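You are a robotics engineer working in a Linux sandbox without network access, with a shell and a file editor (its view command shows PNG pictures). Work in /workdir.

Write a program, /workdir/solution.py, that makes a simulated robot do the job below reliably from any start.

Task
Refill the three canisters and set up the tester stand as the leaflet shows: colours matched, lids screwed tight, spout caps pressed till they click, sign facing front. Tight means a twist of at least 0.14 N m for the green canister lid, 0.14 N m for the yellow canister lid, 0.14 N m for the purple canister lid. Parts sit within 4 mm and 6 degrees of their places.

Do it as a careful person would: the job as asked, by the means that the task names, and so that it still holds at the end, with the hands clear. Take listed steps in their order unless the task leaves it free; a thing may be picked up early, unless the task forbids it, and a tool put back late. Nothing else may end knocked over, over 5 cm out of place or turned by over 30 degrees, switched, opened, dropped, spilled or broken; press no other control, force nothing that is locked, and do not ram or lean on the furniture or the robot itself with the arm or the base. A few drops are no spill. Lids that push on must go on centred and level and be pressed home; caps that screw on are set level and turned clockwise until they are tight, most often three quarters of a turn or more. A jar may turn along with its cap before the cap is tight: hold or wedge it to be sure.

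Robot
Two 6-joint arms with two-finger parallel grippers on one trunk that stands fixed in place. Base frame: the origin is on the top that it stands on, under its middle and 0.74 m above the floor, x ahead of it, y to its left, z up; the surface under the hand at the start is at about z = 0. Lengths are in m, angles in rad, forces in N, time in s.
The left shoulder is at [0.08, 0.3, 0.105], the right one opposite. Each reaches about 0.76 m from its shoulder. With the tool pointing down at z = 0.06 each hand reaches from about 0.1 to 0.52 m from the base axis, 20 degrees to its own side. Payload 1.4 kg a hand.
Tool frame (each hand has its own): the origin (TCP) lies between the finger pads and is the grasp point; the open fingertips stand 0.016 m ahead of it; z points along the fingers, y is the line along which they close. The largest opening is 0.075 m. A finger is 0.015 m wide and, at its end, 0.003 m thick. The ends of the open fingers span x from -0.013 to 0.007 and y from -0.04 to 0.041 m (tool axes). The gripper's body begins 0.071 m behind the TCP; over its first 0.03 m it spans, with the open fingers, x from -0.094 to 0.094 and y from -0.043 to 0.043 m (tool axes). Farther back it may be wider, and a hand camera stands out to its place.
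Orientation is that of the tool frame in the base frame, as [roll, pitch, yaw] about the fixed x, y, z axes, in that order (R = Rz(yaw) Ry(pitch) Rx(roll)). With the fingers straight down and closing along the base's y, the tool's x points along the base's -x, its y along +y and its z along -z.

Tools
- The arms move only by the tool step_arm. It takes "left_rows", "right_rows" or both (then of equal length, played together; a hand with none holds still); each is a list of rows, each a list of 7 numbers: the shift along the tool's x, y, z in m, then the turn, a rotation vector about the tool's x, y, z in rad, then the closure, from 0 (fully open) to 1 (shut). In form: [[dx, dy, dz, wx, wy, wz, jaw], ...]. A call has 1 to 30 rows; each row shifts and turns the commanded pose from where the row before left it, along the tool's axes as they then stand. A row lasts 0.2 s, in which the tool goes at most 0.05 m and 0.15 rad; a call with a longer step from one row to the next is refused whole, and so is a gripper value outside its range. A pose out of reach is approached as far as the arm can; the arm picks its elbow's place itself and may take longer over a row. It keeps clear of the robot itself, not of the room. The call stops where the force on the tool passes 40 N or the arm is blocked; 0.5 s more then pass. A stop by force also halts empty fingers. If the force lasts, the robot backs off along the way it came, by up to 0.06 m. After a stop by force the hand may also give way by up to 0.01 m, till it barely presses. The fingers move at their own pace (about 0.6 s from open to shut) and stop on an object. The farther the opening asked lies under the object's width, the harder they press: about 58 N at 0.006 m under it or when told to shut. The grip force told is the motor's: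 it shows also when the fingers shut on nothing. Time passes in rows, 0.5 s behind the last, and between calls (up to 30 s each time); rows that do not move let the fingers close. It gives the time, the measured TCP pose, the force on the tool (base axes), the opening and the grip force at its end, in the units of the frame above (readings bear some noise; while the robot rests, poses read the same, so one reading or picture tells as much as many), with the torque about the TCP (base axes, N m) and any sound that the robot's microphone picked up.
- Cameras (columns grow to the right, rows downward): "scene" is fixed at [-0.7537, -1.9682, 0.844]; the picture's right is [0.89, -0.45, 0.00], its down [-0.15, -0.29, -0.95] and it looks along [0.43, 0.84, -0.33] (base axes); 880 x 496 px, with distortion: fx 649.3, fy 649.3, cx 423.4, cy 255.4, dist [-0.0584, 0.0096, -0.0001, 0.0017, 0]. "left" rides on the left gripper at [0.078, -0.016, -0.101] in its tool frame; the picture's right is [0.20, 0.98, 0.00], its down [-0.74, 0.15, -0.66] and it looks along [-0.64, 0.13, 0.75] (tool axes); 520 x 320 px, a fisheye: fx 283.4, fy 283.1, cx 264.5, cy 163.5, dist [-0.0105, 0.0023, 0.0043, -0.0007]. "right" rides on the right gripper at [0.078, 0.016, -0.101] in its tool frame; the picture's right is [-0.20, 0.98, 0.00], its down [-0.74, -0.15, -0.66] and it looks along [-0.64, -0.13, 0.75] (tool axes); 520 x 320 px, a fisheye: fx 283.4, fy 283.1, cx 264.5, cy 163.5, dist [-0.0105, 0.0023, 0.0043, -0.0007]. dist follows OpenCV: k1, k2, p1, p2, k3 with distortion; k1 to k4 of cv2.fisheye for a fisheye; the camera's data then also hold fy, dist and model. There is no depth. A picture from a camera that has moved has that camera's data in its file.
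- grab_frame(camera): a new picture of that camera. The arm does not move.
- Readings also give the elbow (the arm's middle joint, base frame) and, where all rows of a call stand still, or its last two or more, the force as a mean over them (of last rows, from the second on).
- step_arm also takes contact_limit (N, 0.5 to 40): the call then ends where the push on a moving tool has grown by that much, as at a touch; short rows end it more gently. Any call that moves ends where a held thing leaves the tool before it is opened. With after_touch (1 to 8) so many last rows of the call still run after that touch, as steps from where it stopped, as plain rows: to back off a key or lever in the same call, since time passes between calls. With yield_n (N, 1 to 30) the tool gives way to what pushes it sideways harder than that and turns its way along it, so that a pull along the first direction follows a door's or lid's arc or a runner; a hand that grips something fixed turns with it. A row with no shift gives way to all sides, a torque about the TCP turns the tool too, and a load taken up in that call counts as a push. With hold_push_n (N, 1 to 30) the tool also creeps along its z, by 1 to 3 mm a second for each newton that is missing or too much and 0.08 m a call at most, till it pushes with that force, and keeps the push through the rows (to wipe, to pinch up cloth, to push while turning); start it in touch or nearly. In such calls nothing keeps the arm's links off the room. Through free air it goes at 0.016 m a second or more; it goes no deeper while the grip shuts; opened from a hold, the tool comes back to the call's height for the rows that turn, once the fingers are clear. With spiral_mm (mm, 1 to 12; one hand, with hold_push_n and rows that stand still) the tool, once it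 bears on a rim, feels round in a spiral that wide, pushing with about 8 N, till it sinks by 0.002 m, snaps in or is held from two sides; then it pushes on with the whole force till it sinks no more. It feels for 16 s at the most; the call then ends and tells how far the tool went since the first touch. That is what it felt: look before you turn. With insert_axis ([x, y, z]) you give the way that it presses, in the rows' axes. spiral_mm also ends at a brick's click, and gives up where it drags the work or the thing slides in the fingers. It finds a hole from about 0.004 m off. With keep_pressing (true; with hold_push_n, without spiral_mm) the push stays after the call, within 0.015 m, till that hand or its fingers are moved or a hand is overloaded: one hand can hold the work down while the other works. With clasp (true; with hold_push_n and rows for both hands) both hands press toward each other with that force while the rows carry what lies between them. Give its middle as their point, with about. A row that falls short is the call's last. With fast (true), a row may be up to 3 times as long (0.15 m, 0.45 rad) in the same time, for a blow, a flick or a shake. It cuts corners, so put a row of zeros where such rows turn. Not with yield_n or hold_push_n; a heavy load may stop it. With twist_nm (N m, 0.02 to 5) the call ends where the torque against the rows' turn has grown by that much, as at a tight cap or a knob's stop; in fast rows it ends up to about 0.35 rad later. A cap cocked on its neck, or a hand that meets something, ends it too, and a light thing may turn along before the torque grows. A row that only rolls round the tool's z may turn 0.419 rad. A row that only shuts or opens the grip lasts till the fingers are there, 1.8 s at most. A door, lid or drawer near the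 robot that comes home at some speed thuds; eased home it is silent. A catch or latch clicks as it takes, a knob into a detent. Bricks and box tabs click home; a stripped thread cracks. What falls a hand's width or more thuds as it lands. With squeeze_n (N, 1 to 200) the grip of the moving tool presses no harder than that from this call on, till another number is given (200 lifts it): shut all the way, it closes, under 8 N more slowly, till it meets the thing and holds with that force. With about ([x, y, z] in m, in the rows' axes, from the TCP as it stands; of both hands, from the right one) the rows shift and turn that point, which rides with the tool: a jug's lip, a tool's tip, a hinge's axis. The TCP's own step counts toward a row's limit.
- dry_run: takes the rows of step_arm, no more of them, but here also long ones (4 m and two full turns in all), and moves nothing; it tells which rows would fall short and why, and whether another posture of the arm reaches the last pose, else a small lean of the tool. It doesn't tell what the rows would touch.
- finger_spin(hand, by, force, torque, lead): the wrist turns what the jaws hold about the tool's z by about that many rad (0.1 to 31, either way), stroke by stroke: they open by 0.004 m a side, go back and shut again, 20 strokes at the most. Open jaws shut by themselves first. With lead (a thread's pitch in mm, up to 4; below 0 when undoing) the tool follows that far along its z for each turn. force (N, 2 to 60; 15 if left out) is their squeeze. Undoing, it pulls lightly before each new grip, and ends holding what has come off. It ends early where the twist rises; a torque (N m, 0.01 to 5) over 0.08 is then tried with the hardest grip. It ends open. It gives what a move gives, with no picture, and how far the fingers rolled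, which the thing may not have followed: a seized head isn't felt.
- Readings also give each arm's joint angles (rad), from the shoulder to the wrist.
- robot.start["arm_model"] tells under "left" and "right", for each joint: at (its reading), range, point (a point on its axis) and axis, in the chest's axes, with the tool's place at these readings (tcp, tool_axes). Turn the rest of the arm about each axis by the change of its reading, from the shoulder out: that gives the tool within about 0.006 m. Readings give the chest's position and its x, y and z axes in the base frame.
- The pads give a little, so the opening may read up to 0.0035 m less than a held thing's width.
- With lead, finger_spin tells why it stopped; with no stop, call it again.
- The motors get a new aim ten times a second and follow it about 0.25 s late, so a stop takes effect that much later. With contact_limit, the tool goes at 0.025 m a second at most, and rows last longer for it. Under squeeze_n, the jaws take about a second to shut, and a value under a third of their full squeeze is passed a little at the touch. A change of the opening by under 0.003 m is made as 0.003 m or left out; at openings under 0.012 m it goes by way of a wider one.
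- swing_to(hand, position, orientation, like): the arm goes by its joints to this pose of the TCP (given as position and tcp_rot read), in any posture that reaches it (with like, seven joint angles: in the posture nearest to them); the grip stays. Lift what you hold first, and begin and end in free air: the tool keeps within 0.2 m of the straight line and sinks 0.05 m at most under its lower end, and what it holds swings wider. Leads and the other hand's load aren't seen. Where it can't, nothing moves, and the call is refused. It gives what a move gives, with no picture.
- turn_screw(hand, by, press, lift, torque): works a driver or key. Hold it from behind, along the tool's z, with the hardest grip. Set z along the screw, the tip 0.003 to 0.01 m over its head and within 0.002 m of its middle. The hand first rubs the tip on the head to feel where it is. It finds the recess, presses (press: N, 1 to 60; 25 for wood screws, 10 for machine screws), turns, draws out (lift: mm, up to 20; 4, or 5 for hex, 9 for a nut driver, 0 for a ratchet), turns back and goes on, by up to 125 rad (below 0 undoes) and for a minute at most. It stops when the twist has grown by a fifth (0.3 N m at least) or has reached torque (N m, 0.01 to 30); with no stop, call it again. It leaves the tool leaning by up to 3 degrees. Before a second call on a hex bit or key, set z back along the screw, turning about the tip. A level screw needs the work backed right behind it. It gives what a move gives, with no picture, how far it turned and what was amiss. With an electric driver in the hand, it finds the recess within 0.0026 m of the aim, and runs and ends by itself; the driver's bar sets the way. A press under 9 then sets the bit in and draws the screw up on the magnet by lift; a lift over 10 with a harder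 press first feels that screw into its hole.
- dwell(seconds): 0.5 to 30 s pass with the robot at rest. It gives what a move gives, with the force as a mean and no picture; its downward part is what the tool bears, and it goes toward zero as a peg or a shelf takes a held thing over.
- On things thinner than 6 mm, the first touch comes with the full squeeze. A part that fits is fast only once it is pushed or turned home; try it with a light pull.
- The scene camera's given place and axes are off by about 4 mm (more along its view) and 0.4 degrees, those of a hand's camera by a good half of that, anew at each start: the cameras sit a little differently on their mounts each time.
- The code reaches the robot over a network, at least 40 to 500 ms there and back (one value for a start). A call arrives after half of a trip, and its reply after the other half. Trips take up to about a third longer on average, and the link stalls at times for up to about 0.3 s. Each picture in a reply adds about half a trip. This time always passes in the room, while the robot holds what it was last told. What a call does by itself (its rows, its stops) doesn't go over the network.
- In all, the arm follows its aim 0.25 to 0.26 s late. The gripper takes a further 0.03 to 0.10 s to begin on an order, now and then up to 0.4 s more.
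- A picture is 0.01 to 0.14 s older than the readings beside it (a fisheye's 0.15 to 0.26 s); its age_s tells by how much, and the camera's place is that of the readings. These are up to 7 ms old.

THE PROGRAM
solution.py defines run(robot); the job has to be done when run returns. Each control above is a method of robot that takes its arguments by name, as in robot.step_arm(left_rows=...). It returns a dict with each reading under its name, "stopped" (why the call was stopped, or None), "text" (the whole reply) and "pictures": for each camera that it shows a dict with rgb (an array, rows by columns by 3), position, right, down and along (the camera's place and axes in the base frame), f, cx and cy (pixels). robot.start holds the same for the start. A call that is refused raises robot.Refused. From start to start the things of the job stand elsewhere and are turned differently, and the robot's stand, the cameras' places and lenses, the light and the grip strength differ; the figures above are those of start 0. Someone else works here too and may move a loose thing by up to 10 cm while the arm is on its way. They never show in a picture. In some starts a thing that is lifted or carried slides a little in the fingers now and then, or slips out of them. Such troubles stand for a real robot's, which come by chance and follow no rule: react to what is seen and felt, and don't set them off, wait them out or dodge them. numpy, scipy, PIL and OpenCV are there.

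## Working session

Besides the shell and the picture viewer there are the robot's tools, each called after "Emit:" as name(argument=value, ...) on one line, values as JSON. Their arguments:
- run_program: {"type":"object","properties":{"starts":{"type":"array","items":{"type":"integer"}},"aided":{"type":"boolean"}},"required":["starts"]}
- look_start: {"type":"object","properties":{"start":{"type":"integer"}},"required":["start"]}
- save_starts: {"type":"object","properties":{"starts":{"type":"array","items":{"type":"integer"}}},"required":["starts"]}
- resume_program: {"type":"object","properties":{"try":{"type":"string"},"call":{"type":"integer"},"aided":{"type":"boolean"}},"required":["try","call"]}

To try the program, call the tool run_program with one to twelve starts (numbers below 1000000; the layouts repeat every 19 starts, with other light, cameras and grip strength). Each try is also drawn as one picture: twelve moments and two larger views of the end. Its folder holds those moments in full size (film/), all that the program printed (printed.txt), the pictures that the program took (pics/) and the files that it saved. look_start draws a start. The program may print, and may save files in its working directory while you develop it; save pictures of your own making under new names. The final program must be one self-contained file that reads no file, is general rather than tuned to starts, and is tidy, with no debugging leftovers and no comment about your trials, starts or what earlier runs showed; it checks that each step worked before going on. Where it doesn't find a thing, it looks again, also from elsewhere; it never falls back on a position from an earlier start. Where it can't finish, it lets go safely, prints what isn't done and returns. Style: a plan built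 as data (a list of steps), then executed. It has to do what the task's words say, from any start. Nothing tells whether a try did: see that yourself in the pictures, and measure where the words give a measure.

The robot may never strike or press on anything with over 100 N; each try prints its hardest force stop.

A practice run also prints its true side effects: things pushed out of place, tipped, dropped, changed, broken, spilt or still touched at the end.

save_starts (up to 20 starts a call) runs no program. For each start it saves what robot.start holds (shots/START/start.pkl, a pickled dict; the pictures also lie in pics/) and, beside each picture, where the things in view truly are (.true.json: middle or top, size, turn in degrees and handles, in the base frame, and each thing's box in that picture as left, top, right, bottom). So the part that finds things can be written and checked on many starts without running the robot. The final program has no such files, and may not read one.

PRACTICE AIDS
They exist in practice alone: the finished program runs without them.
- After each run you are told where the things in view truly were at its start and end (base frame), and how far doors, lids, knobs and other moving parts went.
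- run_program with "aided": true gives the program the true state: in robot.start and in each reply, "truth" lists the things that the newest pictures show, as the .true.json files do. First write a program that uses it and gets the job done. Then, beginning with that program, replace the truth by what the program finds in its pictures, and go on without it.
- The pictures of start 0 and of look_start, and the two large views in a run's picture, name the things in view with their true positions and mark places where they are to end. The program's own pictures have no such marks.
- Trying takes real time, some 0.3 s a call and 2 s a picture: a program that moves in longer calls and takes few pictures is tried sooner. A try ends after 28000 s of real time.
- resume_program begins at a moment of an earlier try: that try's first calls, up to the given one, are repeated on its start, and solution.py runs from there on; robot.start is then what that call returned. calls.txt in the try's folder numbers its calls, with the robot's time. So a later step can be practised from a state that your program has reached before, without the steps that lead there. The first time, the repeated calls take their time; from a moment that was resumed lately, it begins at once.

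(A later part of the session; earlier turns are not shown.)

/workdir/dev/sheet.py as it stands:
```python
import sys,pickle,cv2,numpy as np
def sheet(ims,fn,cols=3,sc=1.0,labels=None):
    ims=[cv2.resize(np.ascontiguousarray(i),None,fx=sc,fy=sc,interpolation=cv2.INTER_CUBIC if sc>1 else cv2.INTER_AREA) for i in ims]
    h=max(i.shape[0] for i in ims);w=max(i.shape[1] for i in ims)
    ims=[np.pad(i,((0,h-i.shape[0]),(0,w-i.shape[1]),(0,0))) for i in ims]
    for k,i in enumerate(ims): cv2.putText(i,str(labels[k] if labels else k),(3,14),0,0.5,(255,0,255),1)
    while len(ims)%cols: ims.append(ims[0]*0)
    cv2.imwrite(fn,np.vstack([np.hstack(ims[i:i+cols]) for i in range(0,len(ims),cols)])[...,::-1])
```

View /workdir/pics/a.png

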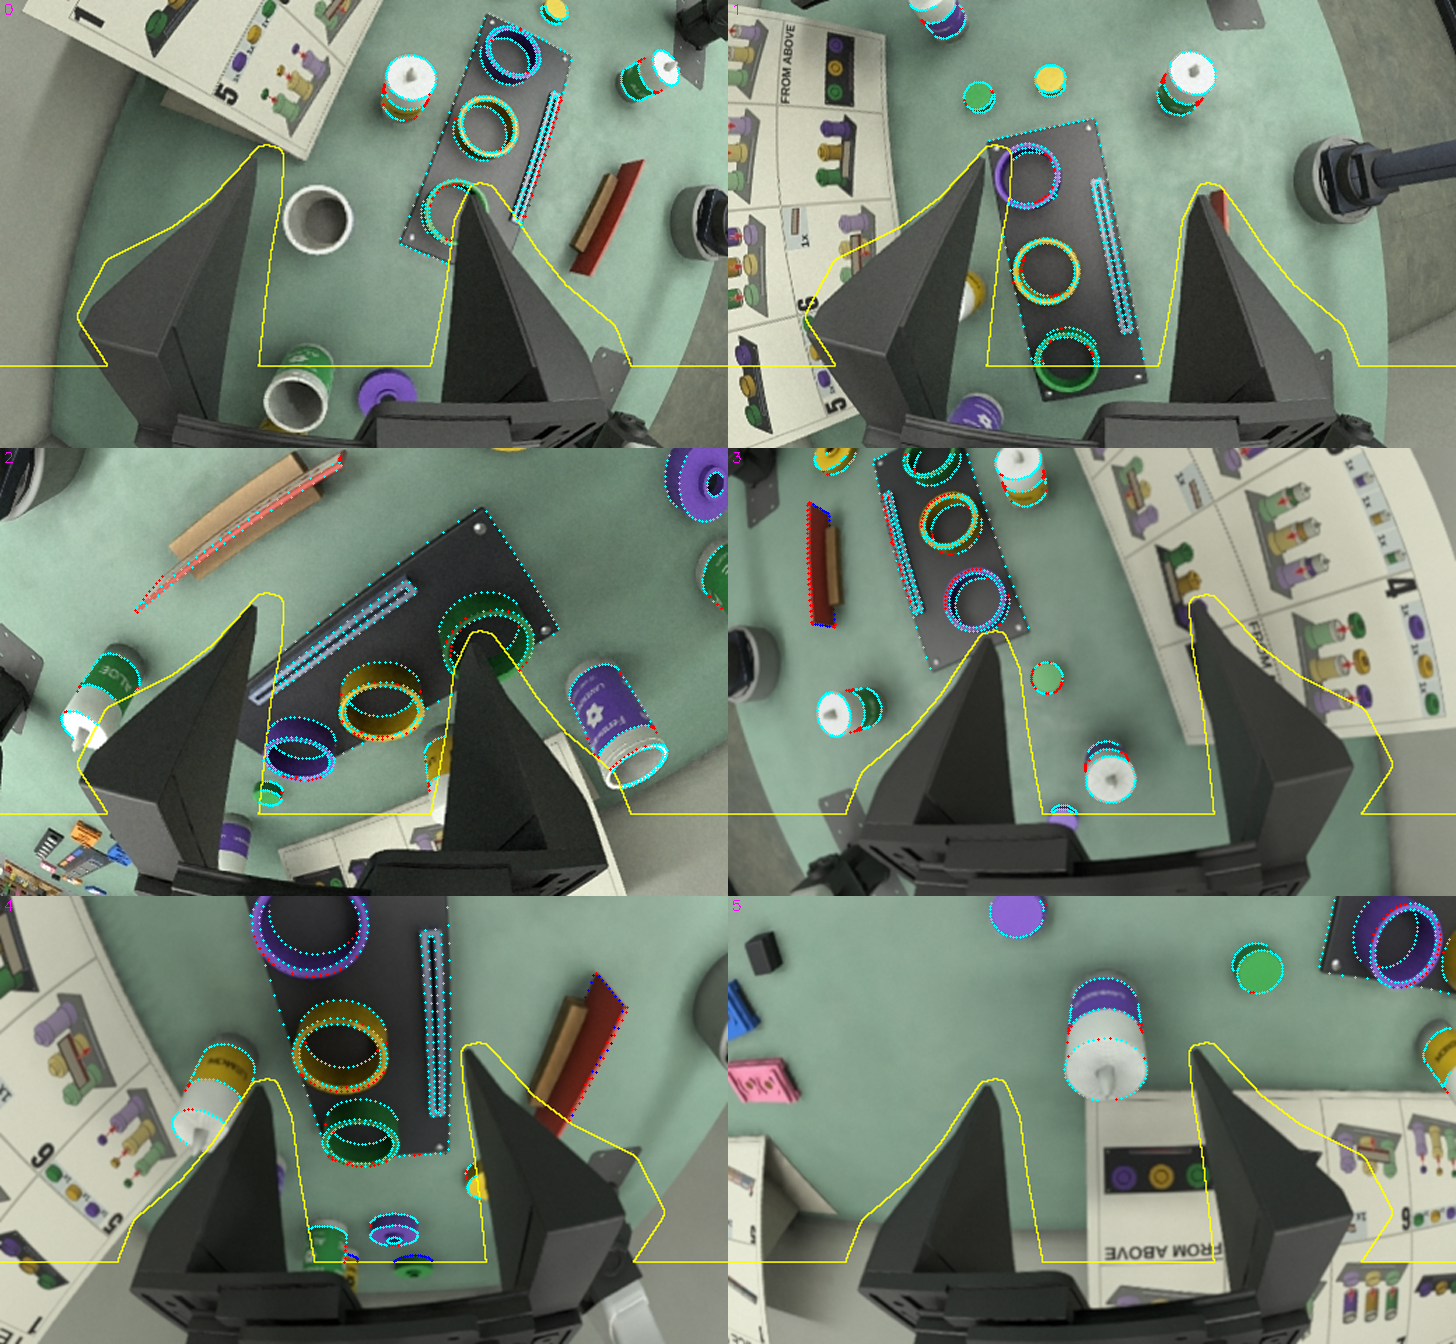

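```bash
cd /workdir/dev; ls -la . src; cat src/1_head.py
```

```text
.:
total 124
drwxr-xr-x 4 agent agent  4096 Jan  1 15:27 .
drwxr-xr-x 7 agent agent  4096 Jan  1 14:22 ..
-rw-r--r-- 1 agent agent  5082 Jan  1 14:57 Cs.pkl
drwxr-xr-x 2 agent agent  4096 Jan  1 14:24 __pycache__
-rw-r--r-- 1 agent agent  8397 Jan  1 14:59 ba.pkl
-rw-r--r-- 1 agent agent  2645 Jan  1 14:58 ba.py
-rw-r--r-- 1 agent agent  2217 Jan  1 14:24 bot.py
-rwxr-xr-x 1 agent agent    56 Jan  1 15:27 build.sh
-rw-r--r-- 1 agent agent  1099 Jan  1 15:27 dbg.py
-rw-r--r-- 1 agent agent  2176 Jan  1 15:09 errm.py
-rw-r--r-- 1 agent agent  1216 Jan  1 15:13 grip.py
-rw-r--r-- 1 agent agent  1857 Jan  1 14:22 kin.py
-rw-r--r-- 1 agent agent   701 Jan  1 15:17 rect.py
-rw-r--r-- 1 agent agent   605 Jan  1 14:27 sheet.py
-rw-r--r-- 1 agent agent 36598 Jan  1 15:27 sol.py
drwxr-xr-x 2 agent agent  4096 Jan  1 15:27 src
-rw-r--r-- 1 agent agent  1084 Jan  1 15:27 t1.py
-rw-r--r-- 1 agent agent  9325 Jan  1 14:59 vis0.py

src:
total 52
drwxr-xr-x 2 agent agent  4096 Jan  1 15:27 .
drwxr-xr-x 4 agent agent  4096 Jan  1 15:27 ..
-rw-r--r-- 1 agent agent  9194 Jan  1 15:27 1_head.py
-rw-r--r-- 1 agent agent  9174 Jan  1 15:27 2_arm.py
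-rw-r--r-- 1 agent agent 18230 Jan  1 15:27 3_vision.py
"""Refill the three wipes canisters and set up the tester stand as its leaflet shows.

The hand cameras find every part by fitting its outline to the edges in their pictures.
One Kalman filter holds the parts' poses together with the errors of both arms' readings,
so each picture also calibrates the arm that took it. The job is a list of steps, and each
step is checked by sight or feel before the next begins. Units are m, rad, N and s.
"""
import itertools
from collections import namedtuple

import cv2
import numpy as np
from scipy.spatial.transform import Rotation

COLOURS = ("green", "yellow", "purple")
UP = np.array([0.0, 0.0, 1.0])


class Trouble(Exception):
    """An action did not work out; the step may be tried again."""


# ---------------------------------------------------------------- poses

def turn(vector):
    return cv2.Rodrigues(np.asarray(vector, float))[0]


def turn_vector(matrix):
    return Rotation.from_matrix(matrix).as_rotvec()


def pose(position=(0, 0, 0), axes=np.eye(3)):
    result = np.eye(4)
    result[:3, :3], result[:3, 3] = axes, position
    return result


def inverse(frame):
    return pose(-frame[:3, :3].T @ frame[:3, 3], frame[:3, :3].T)


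def twist_pose(twist):
    return pose(twist[:3], turn(twist[3:]))


def adjoint(frame):
    """Takes a small shift and turn in the frame's own axes to the outer axes."""
    axes = frame[:3, :3]
    return np.block([[axes, np.cross(frame[:3, 3], axes.T).T], [np.zeros((3, 3)), axes]])


def apply(frame, points):
    return np.asarray(points) @ frame[:3, :3].T + frame[:3, 3]


def shifted(frame, shift):
    return pose(frame[:3, 3] + shift, frame[:3, :3])


def turned(frame, vector, pivot):
    axes = turn(vector)
    return pose(pivot - axes @ pivot, axes) @ frame


def blend(first, second, share):
    swing = turn_vector(second[:3, :3] @ first[:3, :3].T)
    return pose(first[:3, 3] + share * (second[:3, 3] - first[:3, 3]), turn(share * swing) @ first[:3, :3])


def nearest_axes(columns):
    left, _, right = np.linalg.svd(np.array(columns, float).T)
    return left @ right


def tool_axes(heading, lean):
    """Fingers down, leaning towards the heading and closing across it."""
    return turn(UP * heading) @ turn([0, -lean, 0]) @ np.diag([-1.0, 1.0, -1.0])


def lean_of(frame):
    """The angle between a frame's z and the vertical."""
    return float(np.arccos(np.clip(frame[2, 2], -1, 1)))


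def length(vector):
    return float(np.linalg.norm(vector))


# ---------------------------------------------------------------- the parts' shapes
# Each has its origin under its middle, with z up. An edge's shade names what lies on its
# inner side: a colour, "own" for the part's colour, "light" or "dark".

Tube = namedtuple("Tube", "y inner outer bottom top")
Box = namedtuple("Box", "low high")
Circle = namedtuple("Circle", "y radius z outward upward shade")
Flank = namedtuple("Flank", "radius bottom top shade")
Line = namedtuple("Line", "start end inward facing shade")
Shape = namedtuple("Shape", "solids edges width height colour_z")

RING_Y = {"green": 0.095, "yellow": 0.0, "purple": -0.095}
PLATE_Z, RING_Z, SLOT_X, RAIL_Z, BLOCK_SLOT_Z = 0.006, 0.0285, -0.066, 0.0153, 0.005


def rectangle(x0, x1, y, z, sense, shade, facing=0):
    """Four level edges. With facing, each counts only from its outer (1) or inner (-1) side."""
    sides = [((x0, -y), (x0, y), (1, 0)), ((x1, -y), (x1, y), (-1, 0)),
             ((x0, y), (x1, y), (0, -1)), ((x0, -y), (x1, -y), (0, 1))]
    return [Line((*a, z), (*b, z), (sense * u, sense * v, 0), (-facing * u, -facing * v, 0) if facing else UP, shade)
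            for a, b, (u, v) in sides]


def stand_shape():
    solids = [Box((-0.078, -0.145, 0), (0.039, 0.145, PLATE_Z)),
              Box((SLOT_X - 0.006, -0.08, 0), (SLOT_X + 0.006, 0.08, RAIL_Z))]
    edges = (rectangle(-0.0775, 0.0391, 0.1444, PLATE_Z, 1, "dark", -1) + rectangle(-0.0775, 0.0391, 0.1444, 0, 1, "dark", 1)
             + rectangle(SLOT_X - 0.006, SLOT_X + 0.006, 0.0796, RAIL_Z, 1, "light")
             + rectangle(SLOT_X - 0.0019, SLOT_X + 0.0019, 0.0755, RAIL_Z, -1, "light"))
    for colour, y in RING_Y.items():
        solids.append(Tube(y, 0.0277, 0.032, 0, RING_Z))
        edges += [Circle(y, 0.032, RING_Z, -1, 0, colour), Circle(y, 0.0277, RING_Z, 1, 0, colour),
                  Circle(y, 0.032, PLATE_Z, 0, 1, colour), Circle(y, 0.0277, PLATE_Z, 0, 1, colour)]
    return Shape(solids, edges, 0.29, RING_Z, 0.02)


def sign_shape():
    """A thin board along y, with its printed face towards -x."""
    x, y, z = 0.0015, 0.075, 0.045
    edges = rectangle(-x, x, y, z, 1, "own")
    for side in (-1, 1):
        edges.append(Line((side * x, -y, 0), (side * x, y, 0), UP, (side, 0, 0), "own"))
        edges += [Line((side * x, end * y, 0), (side * x, end * y, z), (0, -end, 0), (side, 0, 0), "own") for end in (-1, 1)]
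    return Shape([Box((-x, -y, 0), (x, y, z))], edges, 2 * x, z, 0.035)


SHAPES = {
    "stand": stand_shape(),
    "sign": sign_shape(),
    "block": Shape([Box((-0.016, -0.05, 0), (0.016, 0.05, 0.015))], [], 0.032, 0.015, 0),
    "canister": Shape([Tube(0, 0.0234, 0.0264, 0, 0.0997)],
                      [Circle(0, 0.0264, 0.0116, 0, 1, "own"), Circle(0, 0.0264, 0.0809, 0, -1, "own"),
                       Circle(0, 0.0273, 0.0997, -1, 0, "light"), Circle(0, 0.0234, 0.0997, 1, 0, "light"),
                       Flank(0.0264, 0.015, 0.077, "own")], 0.053, 0.1, 0.046),
    "roll": Shape([Tube(0, 0, 0.0217, 0, 0.0816), Tube(0, 0, 0.005, 0, 0.101)],
                  [Circle(0, 0.0217, 0.0161, 0, 1, "own"), Circle(0, 0.0217, 0.0538, 0, -1, "own"),
                   Circle(0, 0.0215, 0.0816, -1, 0, "light"), Flank(0.0217, 0.019, 0.051, "own")], 0.0435, 0.101, 0.035),
    "lid": Shape([Tube(0, 0.009, 0.0306, 0, 0.0167), Tube(0, 0.009, 0.012, 0, 0.023)],
                 [Circle(0, 0.0306, 0, 0, 1, "own"), Circle(0, 0.0306, 0.0167, -1, 0, "own"),
                  Circle(0, 0.0088, 0.023, 1, 0, "own")], 0.0612, 0.023, 0.012),
    "cap": Shape([Tube(0, 0, 0.016, 0, 0.0124)],
                 [Circle(0, 0.016, 0, 0, 1, "own"), Circle(0, 0.016, 0.0124, -1, 0, "own")], 0.032, 0.014, 0.009),
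}


def sample_edge(edge, eye):
    """Points on an edge as seen from the eye, with its direction and the way to its inner side."""
    if isinstance(edge, Circle):
        angles = np.linspace(0, 2 * np.pi, 48 if edge.radius > 0.01 else 20, endpoint=False)
        out = np.c_[np.cos(angles), np.sin(angles), 0 * angles]
        return out * edge.radius + [0, edge.y, edge.z], np.cross(UP, out), out * edge.outward + UP * edge.upward
    if isinstance(edge, Flank):
        spread = np.arccos(min(1, edge.radius / max(length(eye[:2]), 1e-6)))
        angles = np.arctan2(eye[1], eye[0]) + np.repeat([-spread, spread], 12)
        out = np.c_[np.cos(angles), np.sin(angles), 0 * angles]
        return out * edge.radius + np.outer(np.tile(np.linspace(edge.bottom, edge.top, 12), 2), UP), out * 0 + UP, -out
    run = np.subtract(edge.end, edge.start)
    count = int(np.clip(length(run) / 0.005, 2, 24))
    points = edge.start + np.outer((np.arange(count) + 0.5) / count, run)
    if np.dot(eye - edge.start, edge.facing) < 0:
        points = points[:0]
    return points, points * 0 + run / length(run), points * 0 + edge.inward


def hides(solid, eye, points, grow):
    """Which points the solid, grown by so much, hides from the eye."""
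    ray = points - eye
    ray[np.abs(ray) < 1e-9] = 1e-9
    if isinstance(solid, Box):
        ends = np.array([(np.array(solid.low) - grow - eye) / ray, (np.array(solid.high) + grow - eye) / ray])
        return np.maximum(ends.min(0).max(1), 0) < np.minimum(ends.max(0).min(1), 1)
    ends = np.clip((np.array([[solid.bottom - grow], [solid.top + grow]]) - eye[2]) / ray[:, 2], 0, 1)
    first, last = ends.min(0), ends.max(0)
    start, ray = eye[:2] - [0, solid.y], ray[:, :2]
    closest = np.clip(-(ray @ start) / (ray ** 2).sum(1), first, last)
    radii = np.linalg.norm(start + np.array([first, closest, last])[..., None] * ray, axis=2)
    return (last > first) & (radii[1] < solid.outer + grow) & (radii.max(0) > solid.inner - grow)


def distance_to(solid, points):
    if isinstance(solid, Box):
        outside = np.maximum(solid.low - points, points - solid.high)
    else:
        outside = np.stack([np.hypot(points[..., 0], points[..., 1] - solid.y) - solid.outer,
                            np.maximum(solid.bottom - points[..., 2], points[..., 2] - solid.top)], -1)
    return np.linalg.norm(np.maximum(outside, 0), axis=-1) + np.minimum(outside.max(-1), 0)


class Part:
    """A thing on the bench. While an arm holds it, its place is told in that tool's frame."""

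    def __init__(self, kind, colour=None):
        self.kind, self.colour, self.shape = kind, colour, SHAPES[kind]
        self.name = f"{colour} {kind}" if colour in COLOURS else kind
        self.place = None
        self.holder = None
        self.support = None
        self.states = None

    @property
    def pose(self):
        return self.holder.tool @ self.place if self.holder else self.place

    @property
    def position(self):
        return self.pose[:3, 3]
```

```bash
cd /workdir/dev; cat src/2_arm.py
```

```text
# ---------------------------------------------------------------- the arms

JOINTS = [0, 1, 3, 4, 5, 6]
SQUARE = np.array([0, 0, 1, 1, 1, 0]) * np.pi / 2
OPEN_GAP = 0.075
# A finger's sections, in the tool frame: z, its two ends in x, and its thickness.
FINGER = [(0.016, -0.011, 0.004, 0.003), (0.0, -0.026, 0.005, 0.006), (-0.015, -0.043, 0.005, 0.01),
          (-0.03, -0.06, 0.005, 0.017), (-0.045, -0.08, 0.006, 0.029), (-0.06, -0.105, 0.006, 0.029)]
PAD = np.array([-0.004, 0.0, 0.008])
# An arm's errors: joint offsets, play in the joints, and the poses of its base, tool and camera.
OFFSETS, PLAY, BASE, TOOL, MOUNT = (slice(6 * i, 6 * i + 6) for i in range(5))
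PLAY_SPREAD = 0.0022
ERROR_SPREAD = np.repeat([0.025, PLAY_SPREAD, 0.007, 0.015, 0.005, 0.01, 0.0015, 0.004], [6, 6, 3, 3, 3, 3, 3, 3])


def finger_points(gap, side, count=2):
    return np.array([[x, side * (gap / 2 + y), z] for z, back, front, thickness in FINGER
                     for x in np.linspace(back, front, count) for y in (0, thickness)])


class Arm:
    """One arm: its kinematics, its calibration and the calls that move it."""

    def __init__(self, link, side):
        self.link, self.side = link, side
        start = link.reading
        model, chest = start["arm_model"][side], np.array(start["chest position"])
        self.limits = np.array(model["range"])[JOINTS]
        self.zero = np.array(model["at"])[JOINTS]
        self.pivots = np.array(model["point"])[JOINTS] + chest
        self.axes = np.array([axis / length(axis) for axis in np.array(model["axis"])[JOINTS]])
        self.tip = pose(model["tcp"] + chest, nearest_axes(model["tool_axes"]))
        self.tip, self.pivots, self.axes = self.chain(SQUARE)
        self.zero = SQUARE
        told = pose(self.read("position"), Rotation.from_euler("xyz", self.read("tcp_rot")).as_matrix())
        camera = start["pictures"][side]
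        self.mount = inverse(told) @ pose(camera["position"], nearest_axes([camera[k] for k in ("right", "down", "along")]))
        self.errors = np.zeros(len(ERROR_SPREAD))
        self.states = None
        self.seen_at = self.joints
        self.aim = self.chain(self.joints)[0]
        self.jaw = 0.0
        self.load = None

    def read(self, name):
        return self.link.reading[f"{self.side}_{name}"]

    @property
    def joints(self):
        return np.array(self.read("joint angles"))[JOINTS]

    @property
    def gap(self):
        return self.read("finger_gap")

    @property
    def tool(self):
        return self.true_tool(self.joints)

    @property
    def camera(self):
        return self.tool @ self.mount @ twist_pose(self.errors[MOUNT])

    def chain(self, joints):
        """The uncalibrated tool pose, and a point on each joint's axis with its direction."""
        frame, pivots, axes = np.eye(4), [], []
        for pivot, axis, angle in zip(self.pivots, self.axes, joints - self.zero):
            pivots.append(apply(frame, pivot))
            axes.append(frame[:3, :3] @ axis)
            frame = frame @ turned(np.eye(4), axis * angle, pivot)
        return frame @ self.tip, np.array(pivots), np.array(axes)

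    def base_error(self):
        return pose(self.pivots[0]) @ twist_pose(self.errors[BASE]) @ pose(-self.pivots[0])

    def true_tool(self, joints):
        frame = self.chain(joints + self.errors[OFFSETS] + self.errors[PLAY])[0]
        return self.base_error() @ frame @ twist_pose(self.errors[TOOL])

    def error_twists(self):
        """How each error moves the camera, as twists in the base frame."""
        _, pivots, axes = self.chain(self.joints + self.errors[OFFSETS])
        joints = adjoint(self.base_error()) @ np.vstack([np.cross(pivots, axes).T, axes.T])
        return np.hstack([joints, joints, adjoint(pose(self.pivots[0])), adjoint(self.tool), adjoint(self.camera)])

    def solve(self, tool, margin=0.02):
        """The joint readings that put the tool truly at this pose, or None."""
        frame = inverse(self.base_error()) @ tool @ inverse(twist_pose(self.errors[TOOL])) @ inverse(self.tip)
        base, shoulder, elbow, wrist = self.pivots[:4]
        hub = np.array([*self.pivots[5, :2], self.pivots[4, 2]])
        centre = apply(frame, hub) - base
        heading = np.arctan2(centre[1], centre[0])
        rest = turn(-UP * heading) @ frame[:3, :3]
        pitch = np.arctan2(rest[0, 2], rest[2, 2])
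        reach = turn(-UP * heading) @ centre + base - turn([0, pitch, 0]) @ (hub - wrist) - shoulder
        upper, fore = length(elbow - shoulder), length(wrist - elbow)
        cosine = (reach @ reach - upper ** 2 - fore ** 2) / (2 * upper * fore)
        if abs(cosine) > 0.96:
            return None
        bend = np.arccos(cosine)
        lift = np.arctan2(reach[0], reach[2]) - np.arctan2(fore * np.sin(bend), upper + fore * cosine)
        bend -= np.arctan2((wrist - elbow)[0], (wrist - elbow)[2])
        joints = SQUARE - self.errors[OFFSETS] - self.errors[PLAY] + [
            heading * self.axes[0, 2], lift, bend, pitch - lift - bend,
            np.arcsin(np.clip(-rest[1, 2], -1, 1)) * self.axes[4, 0], np.arctan2(rest[1, 0], rest[1, 1]) * self.axes[5, 2]]
        inside = (joints > self.limits[:, 0] + margin) & (joints < self.limits[:, 1] - margin)
        return joints if inside.all() and abs(joints[4] - SQUARE[4]) < 1.3 else None

    def hand_balls(self, gap):
        """Balls (x, y, z, radius) that cover the fingers, gripper and camera, in the tool frame."""
        points = np.vstack([finger_points(gap, side, 6) for side in (-1, 1)]
                           + [list(itertools.product(np.linspace(-0.108, 0.008, 6), np.linspace(-0.045, 0.045, 5), [-0.063, -0.09]))])
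        lens = self.mount[:3, 3]
        balls = [[*(lens + [0.009, 0, -0.011]), 0.021], [0.04, lens[1] / 2, -0.12, 0.012], [0.01, 0, -0.123, 0.012]]
        balls += [[-0.044, 0, z, 0.032] for z in (-0.11, -0.145, -0.18)]
        return np.vstack([np.c_[points, np.zeros(len(points))], balls])

    def link_balls(self, joints):
        """Balls along the base and upper arm, and along the forearm and wrist."""
        _, pivots, axes = self.chain(joints + self.errors[OFFSETS])
        near = [[*self.pivots[0, :2], 0.04, 0.055]] + [[*p, 0.042] for p in np.linspace(pivots[1], pivots[2], 8)]
        far = [[*p, 0.04] for p in np.linspace(pivots[2], pivots[3], 7)]
        far.append([*(pivots[4] + 0.02 * axes[4] * self.axes[4, 0]), 0.042])
        return np.array(near), np.array(far)

    def play(self, aims, **options):
        """Send the aim through these uncalibrated poses. Returns why it was stopped, or None."""
        rows = []
        for aim in aims:
            step = inverse(self.aim) @ aim
            count = int(max(length(step[:3, 3]) / 0.048, length(turn_vector(step[:3, :3])) / 0.145)) + 1
            for stop in [blend(self.aim, aim, (i + 1) / count) for i in range(count)]:
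                step = inverse(self.aim) @ stop
                rows.append([*map(float, step[:3, 3]), *map(float, turn_vector(step[:3, :3])), float(self.jaw)])
                self.aim = stop
        for first in range(0, len(rows), 30):
            stopped = self.link.call("step_arm", **{f"{self.side}_rows": rows[first:first + 30]}, **options)["stopped"]
            if stopped:
                self.aim = self.chain(self.joints)[0]
                return stopped
        return None

    def travel(self, path):
        """Follow joint waypoints through free air."""
        aims = [self.chain(joints)[0] for joints in path]
        stopped = self.play(aims)
        if stopped:
            raise Trouble(f"the {self.side} arm was stopped: {stopped}")
        self.aim = blend(self.aim, self.chain(self.joints)[0], 0.25)

    def aim_for(self, tool):
        """The uncalibrated pose that belongs to a true one close to where the tool is."""
        joints = self.solve(tool, -0.2)
        if joints is None:
            raise Trouble(f"the {self.side} arm cannot reach there")
        return self.chain(joints)[0]

    def move(self, tools, **options):
        """Go through these true poses, keeping the aim's present lead over the tool."""
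        lead = inverse(self.chain(self.joints)[0]) @ self.aim
        return self.play([self.aim_for(tool) @ lead for tool in tools], **options)

    def glide(self, tools, **options):
        """Aim at these true poses themselves."""
        return self.play([self.aim_for(tool) for tool in tools], **options)

    def set_gap(self, gap, **options):
        self.jaw = float(np.clip(1 - gap / OPEN_GAP, 0, 1))
        self.play([self.aim], **options)


class Link:
    """The calls to the robot, with the newest readings and what was heard."""

    def __init__(self, robot):
        self.robot, self.reading = robot, dict(robot.start)
        self.sounds = []

    def call(self, name, **arguments):
        try:
            reply = getattr(self.robot, name)(**arguments)
        except self.robot.Refused as refusal:
            raise Trouble(f"{name} was refused: {refusal}") from None
        self.reading.update(reply)
        self.sounds += [word for word in ("click", "thud", "crack") if word in reply["text"]]
        return reply
```

```bash
cd /workdir/dev; cat src/3_vision.py; cat dbg.py t1.py build.sh
```

```text
# ---------------------------------------------------------------- pictures

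Outline = namedtuple("Outline", "points pixels normals shades")
Fit = namedtuple("Fit", "twist information evidence share count")


class Picture:
    """A hand camera's picture, with a map of each shade and of what the fingers hide."""

    def __init__(self, data, arm):
        self.data = data
        self.image = cv2.GaussianBlur(data["rgb"].astype(np.float32), (0, 0), 0.6)
        self.size = np.array(self.image.shape[1::-1])
        self.blocked = self.finger_mask(arm)
        logs = np.log(self.image + 12)
        tint = logs[..., 1] - (logs[..., 0] + logs[..., 2]) / 2
        bench = (tint > 0.08) & (tint < 0.25) & ~self.blocked
        if bench.mean() > 0.03:
            logs += np.log([122, 147, 133], dtype=np.float32) - np.median(logs[bench], axis=0)
        red, green, blue = logs.transpose(2, 0, 1)
        self.shades = {
            "green": np.minimum(green - red - 0.19, green - blue - 0.1) / 0.22,
            "yellow": (np.minimum(red, green) - blue - 3 * np.maximum(0, red - green - 0.3)) / 0.4,
            "purple": np.minimum(blue - green, 2.5 * (red - green + 0.12)) / 0.25,
            "red": (red - green - 0.15 - 1.5 * np.maximum(0, np.abs(green - blue) - 0.15)) / 0.25,
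            "light": 3 * (red - 4.6), "dark": 3 * (4.9 - green)}

    def project(self, points):
        data = self.data
        radius = np.hypot(points[..., 0], points[..., 1]) + 1e-12
        angle = np.arctan2(radius, points[..., 2])
        scale = angle * np.polyval([*data["dist"][::-1], 1], angle ** 2) / radius
        return points[..., :2] * scale[..., None] * [data["f"], data["fy"]] + [data["cx"], data["cy"]]

    def rays(self, pixels):
        data = self.data
        flat = (pixels - np.array([data["cx"], data["cy"]])) / [data["f"], data["fy"]]
        bent = np.linalg.norm(flat, axis=1) + 1e-12
        angle = bent / np.polyval([*data["dist"][::-1], 1], bent ** 2)
        return np.c_[flat * (np.sin(angle) / bent)[:, None], np.cos(angle)]

    def finger_mask(self, arm):
        mask = np.zeros(self.size[::-1], np.uint8)
        for side in (-1, 1):
            sections = self.project(apply(inverse(arm.mount), finger_points(arm.gap, side))).reshape(-1, 4, 2)
            for pair in zip(sections, sections[1:]):
                cv2.fillConvexPoly(mask, cv2.convexHull(np.vstack(pair).astype(np.int32)), 1)
        mask[int(0.84 * self.size[1]):] = 1
        return cv2.dilate(mask, cv2.getStructuringElement(cv2.MORPH_ELLIPSE, (15, 15))) > 0

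    def shows(self, pixels):
        inside = ((pixels > 3) & (pixels < self.size - 4)).all(1)
        inside[inside] = ~self.blocked[pixels[inside, 1].astype(int), pixels[inside, 0].astype(int)]
        return inside

    def shade_at(self, shades, pixels):
        """Each row of pixels read in its own shade's map."""
        pixels = pixels.astype(np.float32)
        values = np.zeros(pixels.shape[:2], np.float32)
        for shade in set(shades):
            rows = shades == shade
            values[rows] = cv2.remap(self.shades[shade], pixels[rows], None, cv2.INTER_LINEAR, borderMode=cv2.BORDER_REPLICATE)
        return values

    def outline(self, part, view, others):
        """The part's visible edges if it stood at the pose `view` in the camera frame."""
        eye = inverse(view)[:3, 3]
        pieces = [sample_edge(edge, eye) for edge in part.shape.edges]
        points, along, inward = (np.vstack(column) for column in zip(*pieces))
        shades = np.repeat([part.colour if e.shade == "own" else e.shade for e in part.shape.edges], [len(p[0]) for p in pieces])
        seen = apply(view, points)
        pixels = self.project(seen)
        along, inward = (self.project(apply(view, points + 1e-4 * way)) - pixels for way in (along, inward))
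        normals = along[:, ::-1] * [1, -1] / (np.linalg.norm(along, axis=1)[:, None] + 1e-12)
        breadth = (normals * inward).sum(1) * np.linalg.norm(seen, axis=1) / (1e-4 * self.data["f"])
        keep = self.shows(pixels) & (np.abs(breadth) > 0.12)
        for solid in part.shape.solids:
            keep[keep] = ~hides(solid, eye, points[keep], -0.0005)
        for other, other_view in others:
            into = inverse(other_view)
            for solid in other.shape.solids:
                keep[keep] = ~hides(solid, into[:3, 3], apply(into, seen[keep]), 0.002)
        return Outline(points[keep], pixels[keep], -np.sign(breadth[keep])[:, None] * normals[keep], shades[keep])

    def best_shift(self, outline, reach):
        """The shift in the picture that lays the outline best on its shades."""
        pixels, normals, shades = (column[::1 + len(outline.pixels) // 150] for column in outline[1:])
        steps = np.linspace(-reach, reach, 2 * min(int(reach / 1.5) + 1, 15) + 1)
        shifts = np.array(list(itertools.product(steps, steps)))
        inner, outer = (np.clip(self.shade_at(shades, (pixels + way * normals)[:, None] + shifts), 0.2, 1.2) for way in (-1.8, 2.2))
        weights = np.where(np.isin(shades, ("light", "dark")), 0.5, 1)
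        return shifts[np.argmax(weights @ (inner - outer) * (1 - 0.1 * (shifts ** 2).sum(1) / reach ** 2))]

    def find_edges(self, outline, reach):
        """How far along its normal each point's edge lies, and whether one was found."""
        offsets = np.arange(-reach - 2, reach + 2.01, 0.5)
        pixels = (outline.pixels[:, None] + offsets[:, None] * outline.normals[:, None]).astype(np.float32)
        profile = cv2.remap(self.image, pixels, None, cv2.INTER_CUBIC, borderMode=cv2.BORDER_REPLICATE)
        slope = np.linalg.norm(profile[:, 5:-3] - profile[:, 3:-5], axis=2)
        shade = self.shade_at(outline.shades, pixels)
        inner, outer = shade[:, :-8], shade[:, 8:]
        fitting = np.where(np.isin(outline.shades, ("light", "dark"))[:, None], inner > outer + 0.15, inner > 0.7)
        peak = np.pad((slope[:, 1:-1] >= slope[:, :-2]) & (slope[:, 1:-1] > slope[:, 2:]), ((0, 0), (1, 1)))
        offsets = offsets[4:-4]
        merit = (fitting & peak & (slope > 5)) * np.minimum(slope, 25) * np.exp(-0.5 * (offsets / (0.6 * reach)) ** 2)
        rows, best = np.arange(len(merit)), np.clip(merit.argmax(1), 1, len(offsets) - 2)
        before, top, after = (slope[rows, best + i] for i in (-1, 0, 1))
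        fine = np.clip(0.5 * (before - after) / np.minimum(before - 2 * top + after, -1e-6), -0.5, 0.5)
        return offsets[best] + 0.5 * fine, merit[rows, best] > 0

    def pixel_rates(self, points, view):
        """How the points' pixels move with a twist of the part."""
        pixels = self.project(apply(view, points))
        moves = [np.eye(3)[i] for i in range(3)] + [np.cross(np.eye(3)[i], points) for i in range(3)]
        return np.stack([(self.project(apply(view, points + 1e-5 * move)) - pixels) / 1e-5 for move in moves], -1)

    def fit(self, part, view, spread, others):
        """Fit the part's outline, starting from `view` with that covariance. None if out of sight."""
        prior, twist = np.linalg.inv(spread), np.zeros(6)
        for reach in (None, 6, 4, 2.5, 2):
            now = view @ twist_pose(twist)
            outline = self.outline(part, now, others)
            if len(outline.points) < 16:
                return None
            rates = self.pixel_rates(outline.points, now)
            if reach is None:
                doubt = np.sqrt(np.einsum("nai,ij,naj->na", rates, spread, rates).max(1).mean())
                misses = outline.normals @ self.best_shift(outline, np.clip(3 * doubt, 4, 45))
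                found, scales = np.ones(len(misses), bool), [100]
            else:
                misses, found = self.find_edges(outline, reach)
                scales = np.maximum(reach * 0.6 ** np.arange(5), 0.5)
            rates = np.einsum("na,nai->ni", outline.normals, rates)
            misses, noise = misses + rates @ twist, 1.0 if reach else 10.0
            for scale in scales:
                weights = found / (1 + ((misses - rates @ twist) / scale) ** 2) / noise ** 2
                information, evidence = (rates.T * weights) @ rates, rates.T @ (weights * misses)
                twist = np.linalg.solve(information + prior, evidence)
        agree = found & (np.abs(misses - rates @ twist) < 0.8)
        return Fit(twist, information, evidence, agree.mean(), int(agree.sum()))

    def patches(self, colour):
        """The pixels of each sizeable patch of a colour."""
        mask = ((self.shades[colour] > 0.9) & ~self.blocked).astype(np.uint8)
        count, labels, stats, _ = cv2.connectedComponentsWithStats(cv2.morphologyEx(mask, cv2.MORPH_CLOSE, np.ones((3, 3))))
        return [np.argwhere(labels == i)[:, ::-1] for i in range(1, count) if stats[i, cv2.CC_STAT_AREA] > 90]

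    def covers(self, part, view, pixels):
        """The share of the pixels that the part would cover."""
        into = inverse(view)
        far = apply(into, self.rays(pixels[::1 + len(pixels) // 150]))
        return np.any([hides(solid, into[:3, 3], far, 0.002) for solid in part.shape.solids], axis=0).mean()


# ---------------------------------------------------------------- what is known of the bench

ON_BENCH = (0.03, 0.03, 0.0003, 0.001, 0.001, 0.2)
FIT_NOISE = np.diag(np.repeat([0.00025, 0.003], 3) ** 2)


class World:
    """The parts' poses and the arms' errors, with one covariance over them all."""

    def __init__(self, arms):
        self.arms = arms
        self.stand, self.sign, self.block = Part("stand"), Part("sign", "red"), Part("block")
        self.parts = [self.stand] + [Part(k, c) for k in ("lid", "canister", "roll", "cap") for c in COLOURS] + [self.sign]
        size = 0
        for owner, count in [(arm, len(ERROR_SPREAD)) for arm in arms] + [(part, 6) for part in self.parts]:
            owner.states, size = slice(size, size + count), size + count
        self.covariance = np.diag(np.r_[ERROR_SPREAD, ERROR_SPREAD, np.zeros(6 * len(self.parts))] ** 2)

    def part(self, kind, colour=None):
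        return next(p for p in self.parts if p.kind == kind and colour in (None, p.colour))

    def known(self):
        return [part for part in self.parts + [self.block] if part.place is not None]

    def put(self, part, place, spread, holder=None, support=None):
        """Take the part to be at this place, whatever was thought before."""
        part.place, part.holder, part.support = place, holder, support
        self.covariance[part.states, :] = self.covariance[:, part.states] = 0
        self.doubt(part, spread)

    def doubt(self, part, spread):
        self.covariance[part.states, part.states] += np.diag(np.square(spread))

    def forget(self, part):
        self.put(part, None, np.zeros(6))

    def account_for_motion(self, arm):
        """The play in a joint is drawn anew as the joint moves."""
        kept = np.exp(-np.abs(arm.joints - arm.seen_at) / 0.03 - 0.05)
        index = np.arange(arm.states.start, arm.states.stop)[PLAY]
        arm.errors[PLAY] *= kept
        arm.seen_at = arm.joints
        self.covariance[index, :] *= kept[:, None]
        self.covariance[:, index] *= kept
        self.covariance[index, index] += PLAY_SPREAD ** 2 * (1 - kept ** 2)
        self.covariance[arm.states, arm.states] += np.diag((0.01 * ERROR_SPREAD) ** 2)

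    def sensitivity(self, arm, part):
        """How the states change the part's pose as that arm's camera sees it."""
        twists = arm.error_twists()
        if part.holder:
            twists[:, :MOUNT.start] = 0
        matrix = np.zeros((6, len(self.covariance)))
        matrix[:, arm.states] = -adjoint(inverse(part.pose)) @ twists
        matrix[:, part.states] = np.eye(6)
        return matrix

    def in_the_way(self, arm, part, view):
        """The other parts that may hide this one, each with its pose in the camera frame."""
        into, result = inverse(arm.camera), []
        sight = apply(view, UP * part.shape.height / 2)
        for other in self.known():
            other_view = into @ other.pose
            middle = apply(other_view, UP * other.shape.height / 2)
            aside = length(middle - sight * np.clip(middle @ sight / (sight @ sight), 0, 1))
            if other is not part and aside < sum(0.16 if p.kind == "stand" else 0.08 for p in (part, other)):
                result.append((other, other_view))
        return result

    def try_fit(self, arm, picture, part):
        view = inverse(arm.camera) @ part.pose
        if length(view[:3, 3]) > 0.62:
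            return None
        matrix = self.sensitivity(arm, part)
        spread = matrix @ self.covariance @ matrix.T + FIT_NOISE
        fit = picture.fit(part, view, 2 * spread, self.in_the_way(arm, part, view))
        if fit and fit.twist @ np.linalg.solve(spread, fit.twist) > 40:
            return fit._replace(share=0.0)
        return fit

    def update(self, arm, part, fit):
        matrix = self.sensitivity(arm, part)
        cross = self.covariance @ matrix.T
        gain = cross @ np.linalg.inv(np.eye(6) + fit.information @ (matrix @ cross + FIT_NOISE))
        change = gain @ fit.evidence
        self.covariance -= gain @ fit.information @ cross.T
        self.covariance = (self.covariance + self.covariance.T) / 2
        for each in self.arms:
            each.errors += change[each.states]
        for each in self.parts:
            if each.place is not None:
                each.place = each.place @ twist_pose(change[each.states])

    def observe(self, arm, picture):
        """Learn from a picture. Returns the parts that it shows where they were expected, or newly."""
        self.account_for_motion(arm)
        seen, missed = [], []
        for part in self.parts:
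            if part.place is not None and part.holder in (None, arm):
                fit = self.try_fit(arm, picture, part)
                if fit and fit.share > 0.6 and fit.count >= 16:
                    self.update(arm, part, fit)
                    seen.append(part)
                elif fit and not part.holder and not part.support:
                    missed.append(part)
        seen += self.discover(arm, picture, seen)
        if self.sign in seen and not self.sign.holder and not self.sign.support:
            self.block.place = shifted(self.sign.pose, -UP * BLOCK_SLOT_Z)
            self.read_sign(arm, picture)
        return seen

    def guesses(self, arm, picture, part, colour, patch):
        """Where the part might stand if this patch of colour belongs to it."""
        camera = arm.camera
        rays = picture.rays(patch) @ camera[:3, :3].T
        if rays[:, 2].max() > -0.25:
            return []
        spots = camera[:3, 3] + rays * ((part.shape.colour_z - camera[2, 3]) / rays[:, 2:])
        middle = spots.mean(0) * [1, 1, 0]
        if not 0.02 < middle[0] < 0.66 or np.ptp(spots, axis=0).max() > (0.22 if part.kind != "cap" else 0.07):
            return []
        if part.kind == "stand":
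            return [pose(middle, turn(UP * yaw)) @ pose([0, -RING_Y[colour], 0]) for yaw in (0, -0.2, 0.2)]
        if part.kind == "sign":
            (x, y), sides, angle = cv2.minAreaRect(spots[:, :2].astype(np.float32))
            yaw = (np.radians(angle) + np.pi / 2 * (sides[0] > sides[1]) + np.pi / 2) % np.pi - np.pi / 2
            return [pose([x, y, BLOCK_SLOT_Z], turn(UP * yaw))] if max(sides) > 0.125 else []
        if part.shape.height > 0.05:
            towards = (camera[:3, 3] - middle) * [1, 1, 0]
            middle -= 0.3 * part.shape.width * towards / length(towards)
        return [pose(middle)]

    def discover(self, arm, picture, seen):
        """Explain patches of colour by loose parts that were not found where expected."""
        found = []
        for colour in COLOURS + ("red",):
            for patch in picture.patches(colour):
                into = inverse(arm.camera)
                shown = [p for p in self.known() if p in seen + found or p.holder or p.support or p is self.stand]
                if any(picture.covers(p, into @ p.pose, patch) > 0.5 for p in shown if p.colour in (colour, None)):
                    continue
                options = [p for p in self.parts if p not in shown and (p.colour == colour or p is self.stand and colour in COLOURS)]
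                trials = [self.try_guess(arm, picture, part, guess, patch)
                          for part in options for guess in self.guesses(arm, picture, part, colour, patch)]
                trials = [trial for trial in trials if trial]
                if trials:
                    _, part, guess, fit = max(trials, key=lambda trial: trial[0])
                    self.put(part, guess, ON_BENCH)
                    self.update(arm, part, fit)
                    found.append(part)
        return found

    def try_guess(self, arm, picture, part, guess, patch):
        kept = part.place, self.covariance.copy()
        self.put(part, guess, ON_BENCH)
        fit = self.try_fit(arm, picture, part)
        if fit and fit.share > 0.5:
            guess = guess @ twist_pose(fit.twist * [1, 1, 0, 0, 0, part.kind in ("stand", "sign")])
            self.put(part, guess, ON_BENCH)
            fit = self.try_fit(arm, picture, part)
        part.place, self.covariance = kept
        if fit and fit.share > 0.72 and fit.count >= (250 if part is self.stand else 40):
            cover = picture.covers(part, inverse(arm.camera) @ guess @ twist_pose(fit.twist), patch)
            if cover > 0.9:
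                return fit.share * cover, part, guess, fit
        return None

    def read_sign(self, arm, picture):
        """The back of the sign is plain red: turn its frame round if the front looks so, or the back does not."""
        view = inverse(arm.camera) @ self.sign.pose
        eye = inverse(view)[:3, 3]
        pixels = picture.project(apply(view, list(itertools.product([0], np.linspace(-0.06, 0.06, 13), (0.02, 0.027, 0.034)))))
        if abs(eye[0]) > 0.3 * length(eye) and picture.shows(pixels).all():
            plain = (picture.shade_at(np.array(["red"]), pixels[None]) > 0.8).mean() > 0.7
            if plain != (eye[0] > 0):
                self.put(self.sign, self.sign.pose @ pose(axes=turn(UP * np.pi)), (0.002, 0.002, 0.0003, 0.01, 0.01, 0.02))


import pickle,cv2,numpy as np,time
import sol as S
from sheet import sheet
np.set_printoptions(precision=4,suppress=True,linewidth=170)
class FakeRobot:
    class Refused(Exception):pass
    def __init__(s,start):s.start=start
def draw(W,arm,pic,seen,sc=1.5):
    im=pic.data['rgb'].copy();e=cv2.morphologyEx(pic.blocked.astype(np.uint8),cv2.MORPH_GRADIENT,np.ones((2,2)))>0;im[e]=(255,255,0)
    im=cv2.resize(im,None,fx=sc,fy=sc,interpolation=cv2.INTER_CUBIC)
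    for p in W.parts:
        if p.place is None or p.holder not in(None,arm):continue
        v=S.inverse(arm.camera)@p.pose;o=pic.outline(p,v,W.in_the_way(arm,p,v))
        if not len(o.pixels):continue
        d,ok=pic.find_edges(o,2)
        for u,k,e in zip(o.pixels,ok,d):cv2.circle(im,tuple(np.round((u+.5)*sc-.5).astype(int).tolist()),1,((0,255,255) if p in seen else (0,0,255)) if k and abs(e)<.8 else (255,0,0),-1)
    return im
def tname(p): return {'canister':f'{p.colour} wipes canister','roll':f'{p.colour} banded wipes roll','lid':f'{p.colour} canister lid','cap':f'{p.colour} spout cap','sign':'tester sign'}.get(p.kind)
from dbg import *
L=pickle.load(open('../runs/004_start5/log.pkl','rb'));st=L[0][1];L=L[1:]
link=S.Link(FakeRobot(st));arms=[S.Arm(link,s) for s in('left','right')];W=S.World(arms);A={a.side:a for a in arms}
for a in arms:
    q=a.joints+.1*np.random.randn(6)-[0,0,0,.3,0,0];a.errors=np.random.randn(30)*S.ERROR_SPREAD;print('ik',a.solve(a.true_tool(q))-q);a.errors*=0
T={t['name']:t for t in st['truth']};ims=[]
for i,l in enumerate(L):
    link.reading.update(l[2]);a=A[l[1]];t=time.time();pic=S.Picture(l[3],a);c0=a.camera;seen=W.observe(a,pic);D=S.inverse(c0)@a.camera
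    print(i,round(time.time()-t,2),np.round(D[:3,3]*1e3,1),np.degrees(S.turn_vector(D[:3,:3])).round(2),' '.join(p.name.replace('reen ','').replace('ellow ','').replace('urple ','') for p in seen))
    ims.append(draw(W,a,pic,seen,1.4))
for p in W.parts: print(p.name,None if p.place is None else ((p.position[:2]-T[tname(p)]['centre'][:2]) if tname(p) else p.position),None if p.place is None else np.degrees(S.turn_vector(p.place[:3,:3])).round(1))
sheet([ims[i] for i in(0,1,14,16,26,30)],'../pics/a.png',2)
#!/bin/bash
cd /workdir/dev; cat src/[0-9]*.py > sol.py
```

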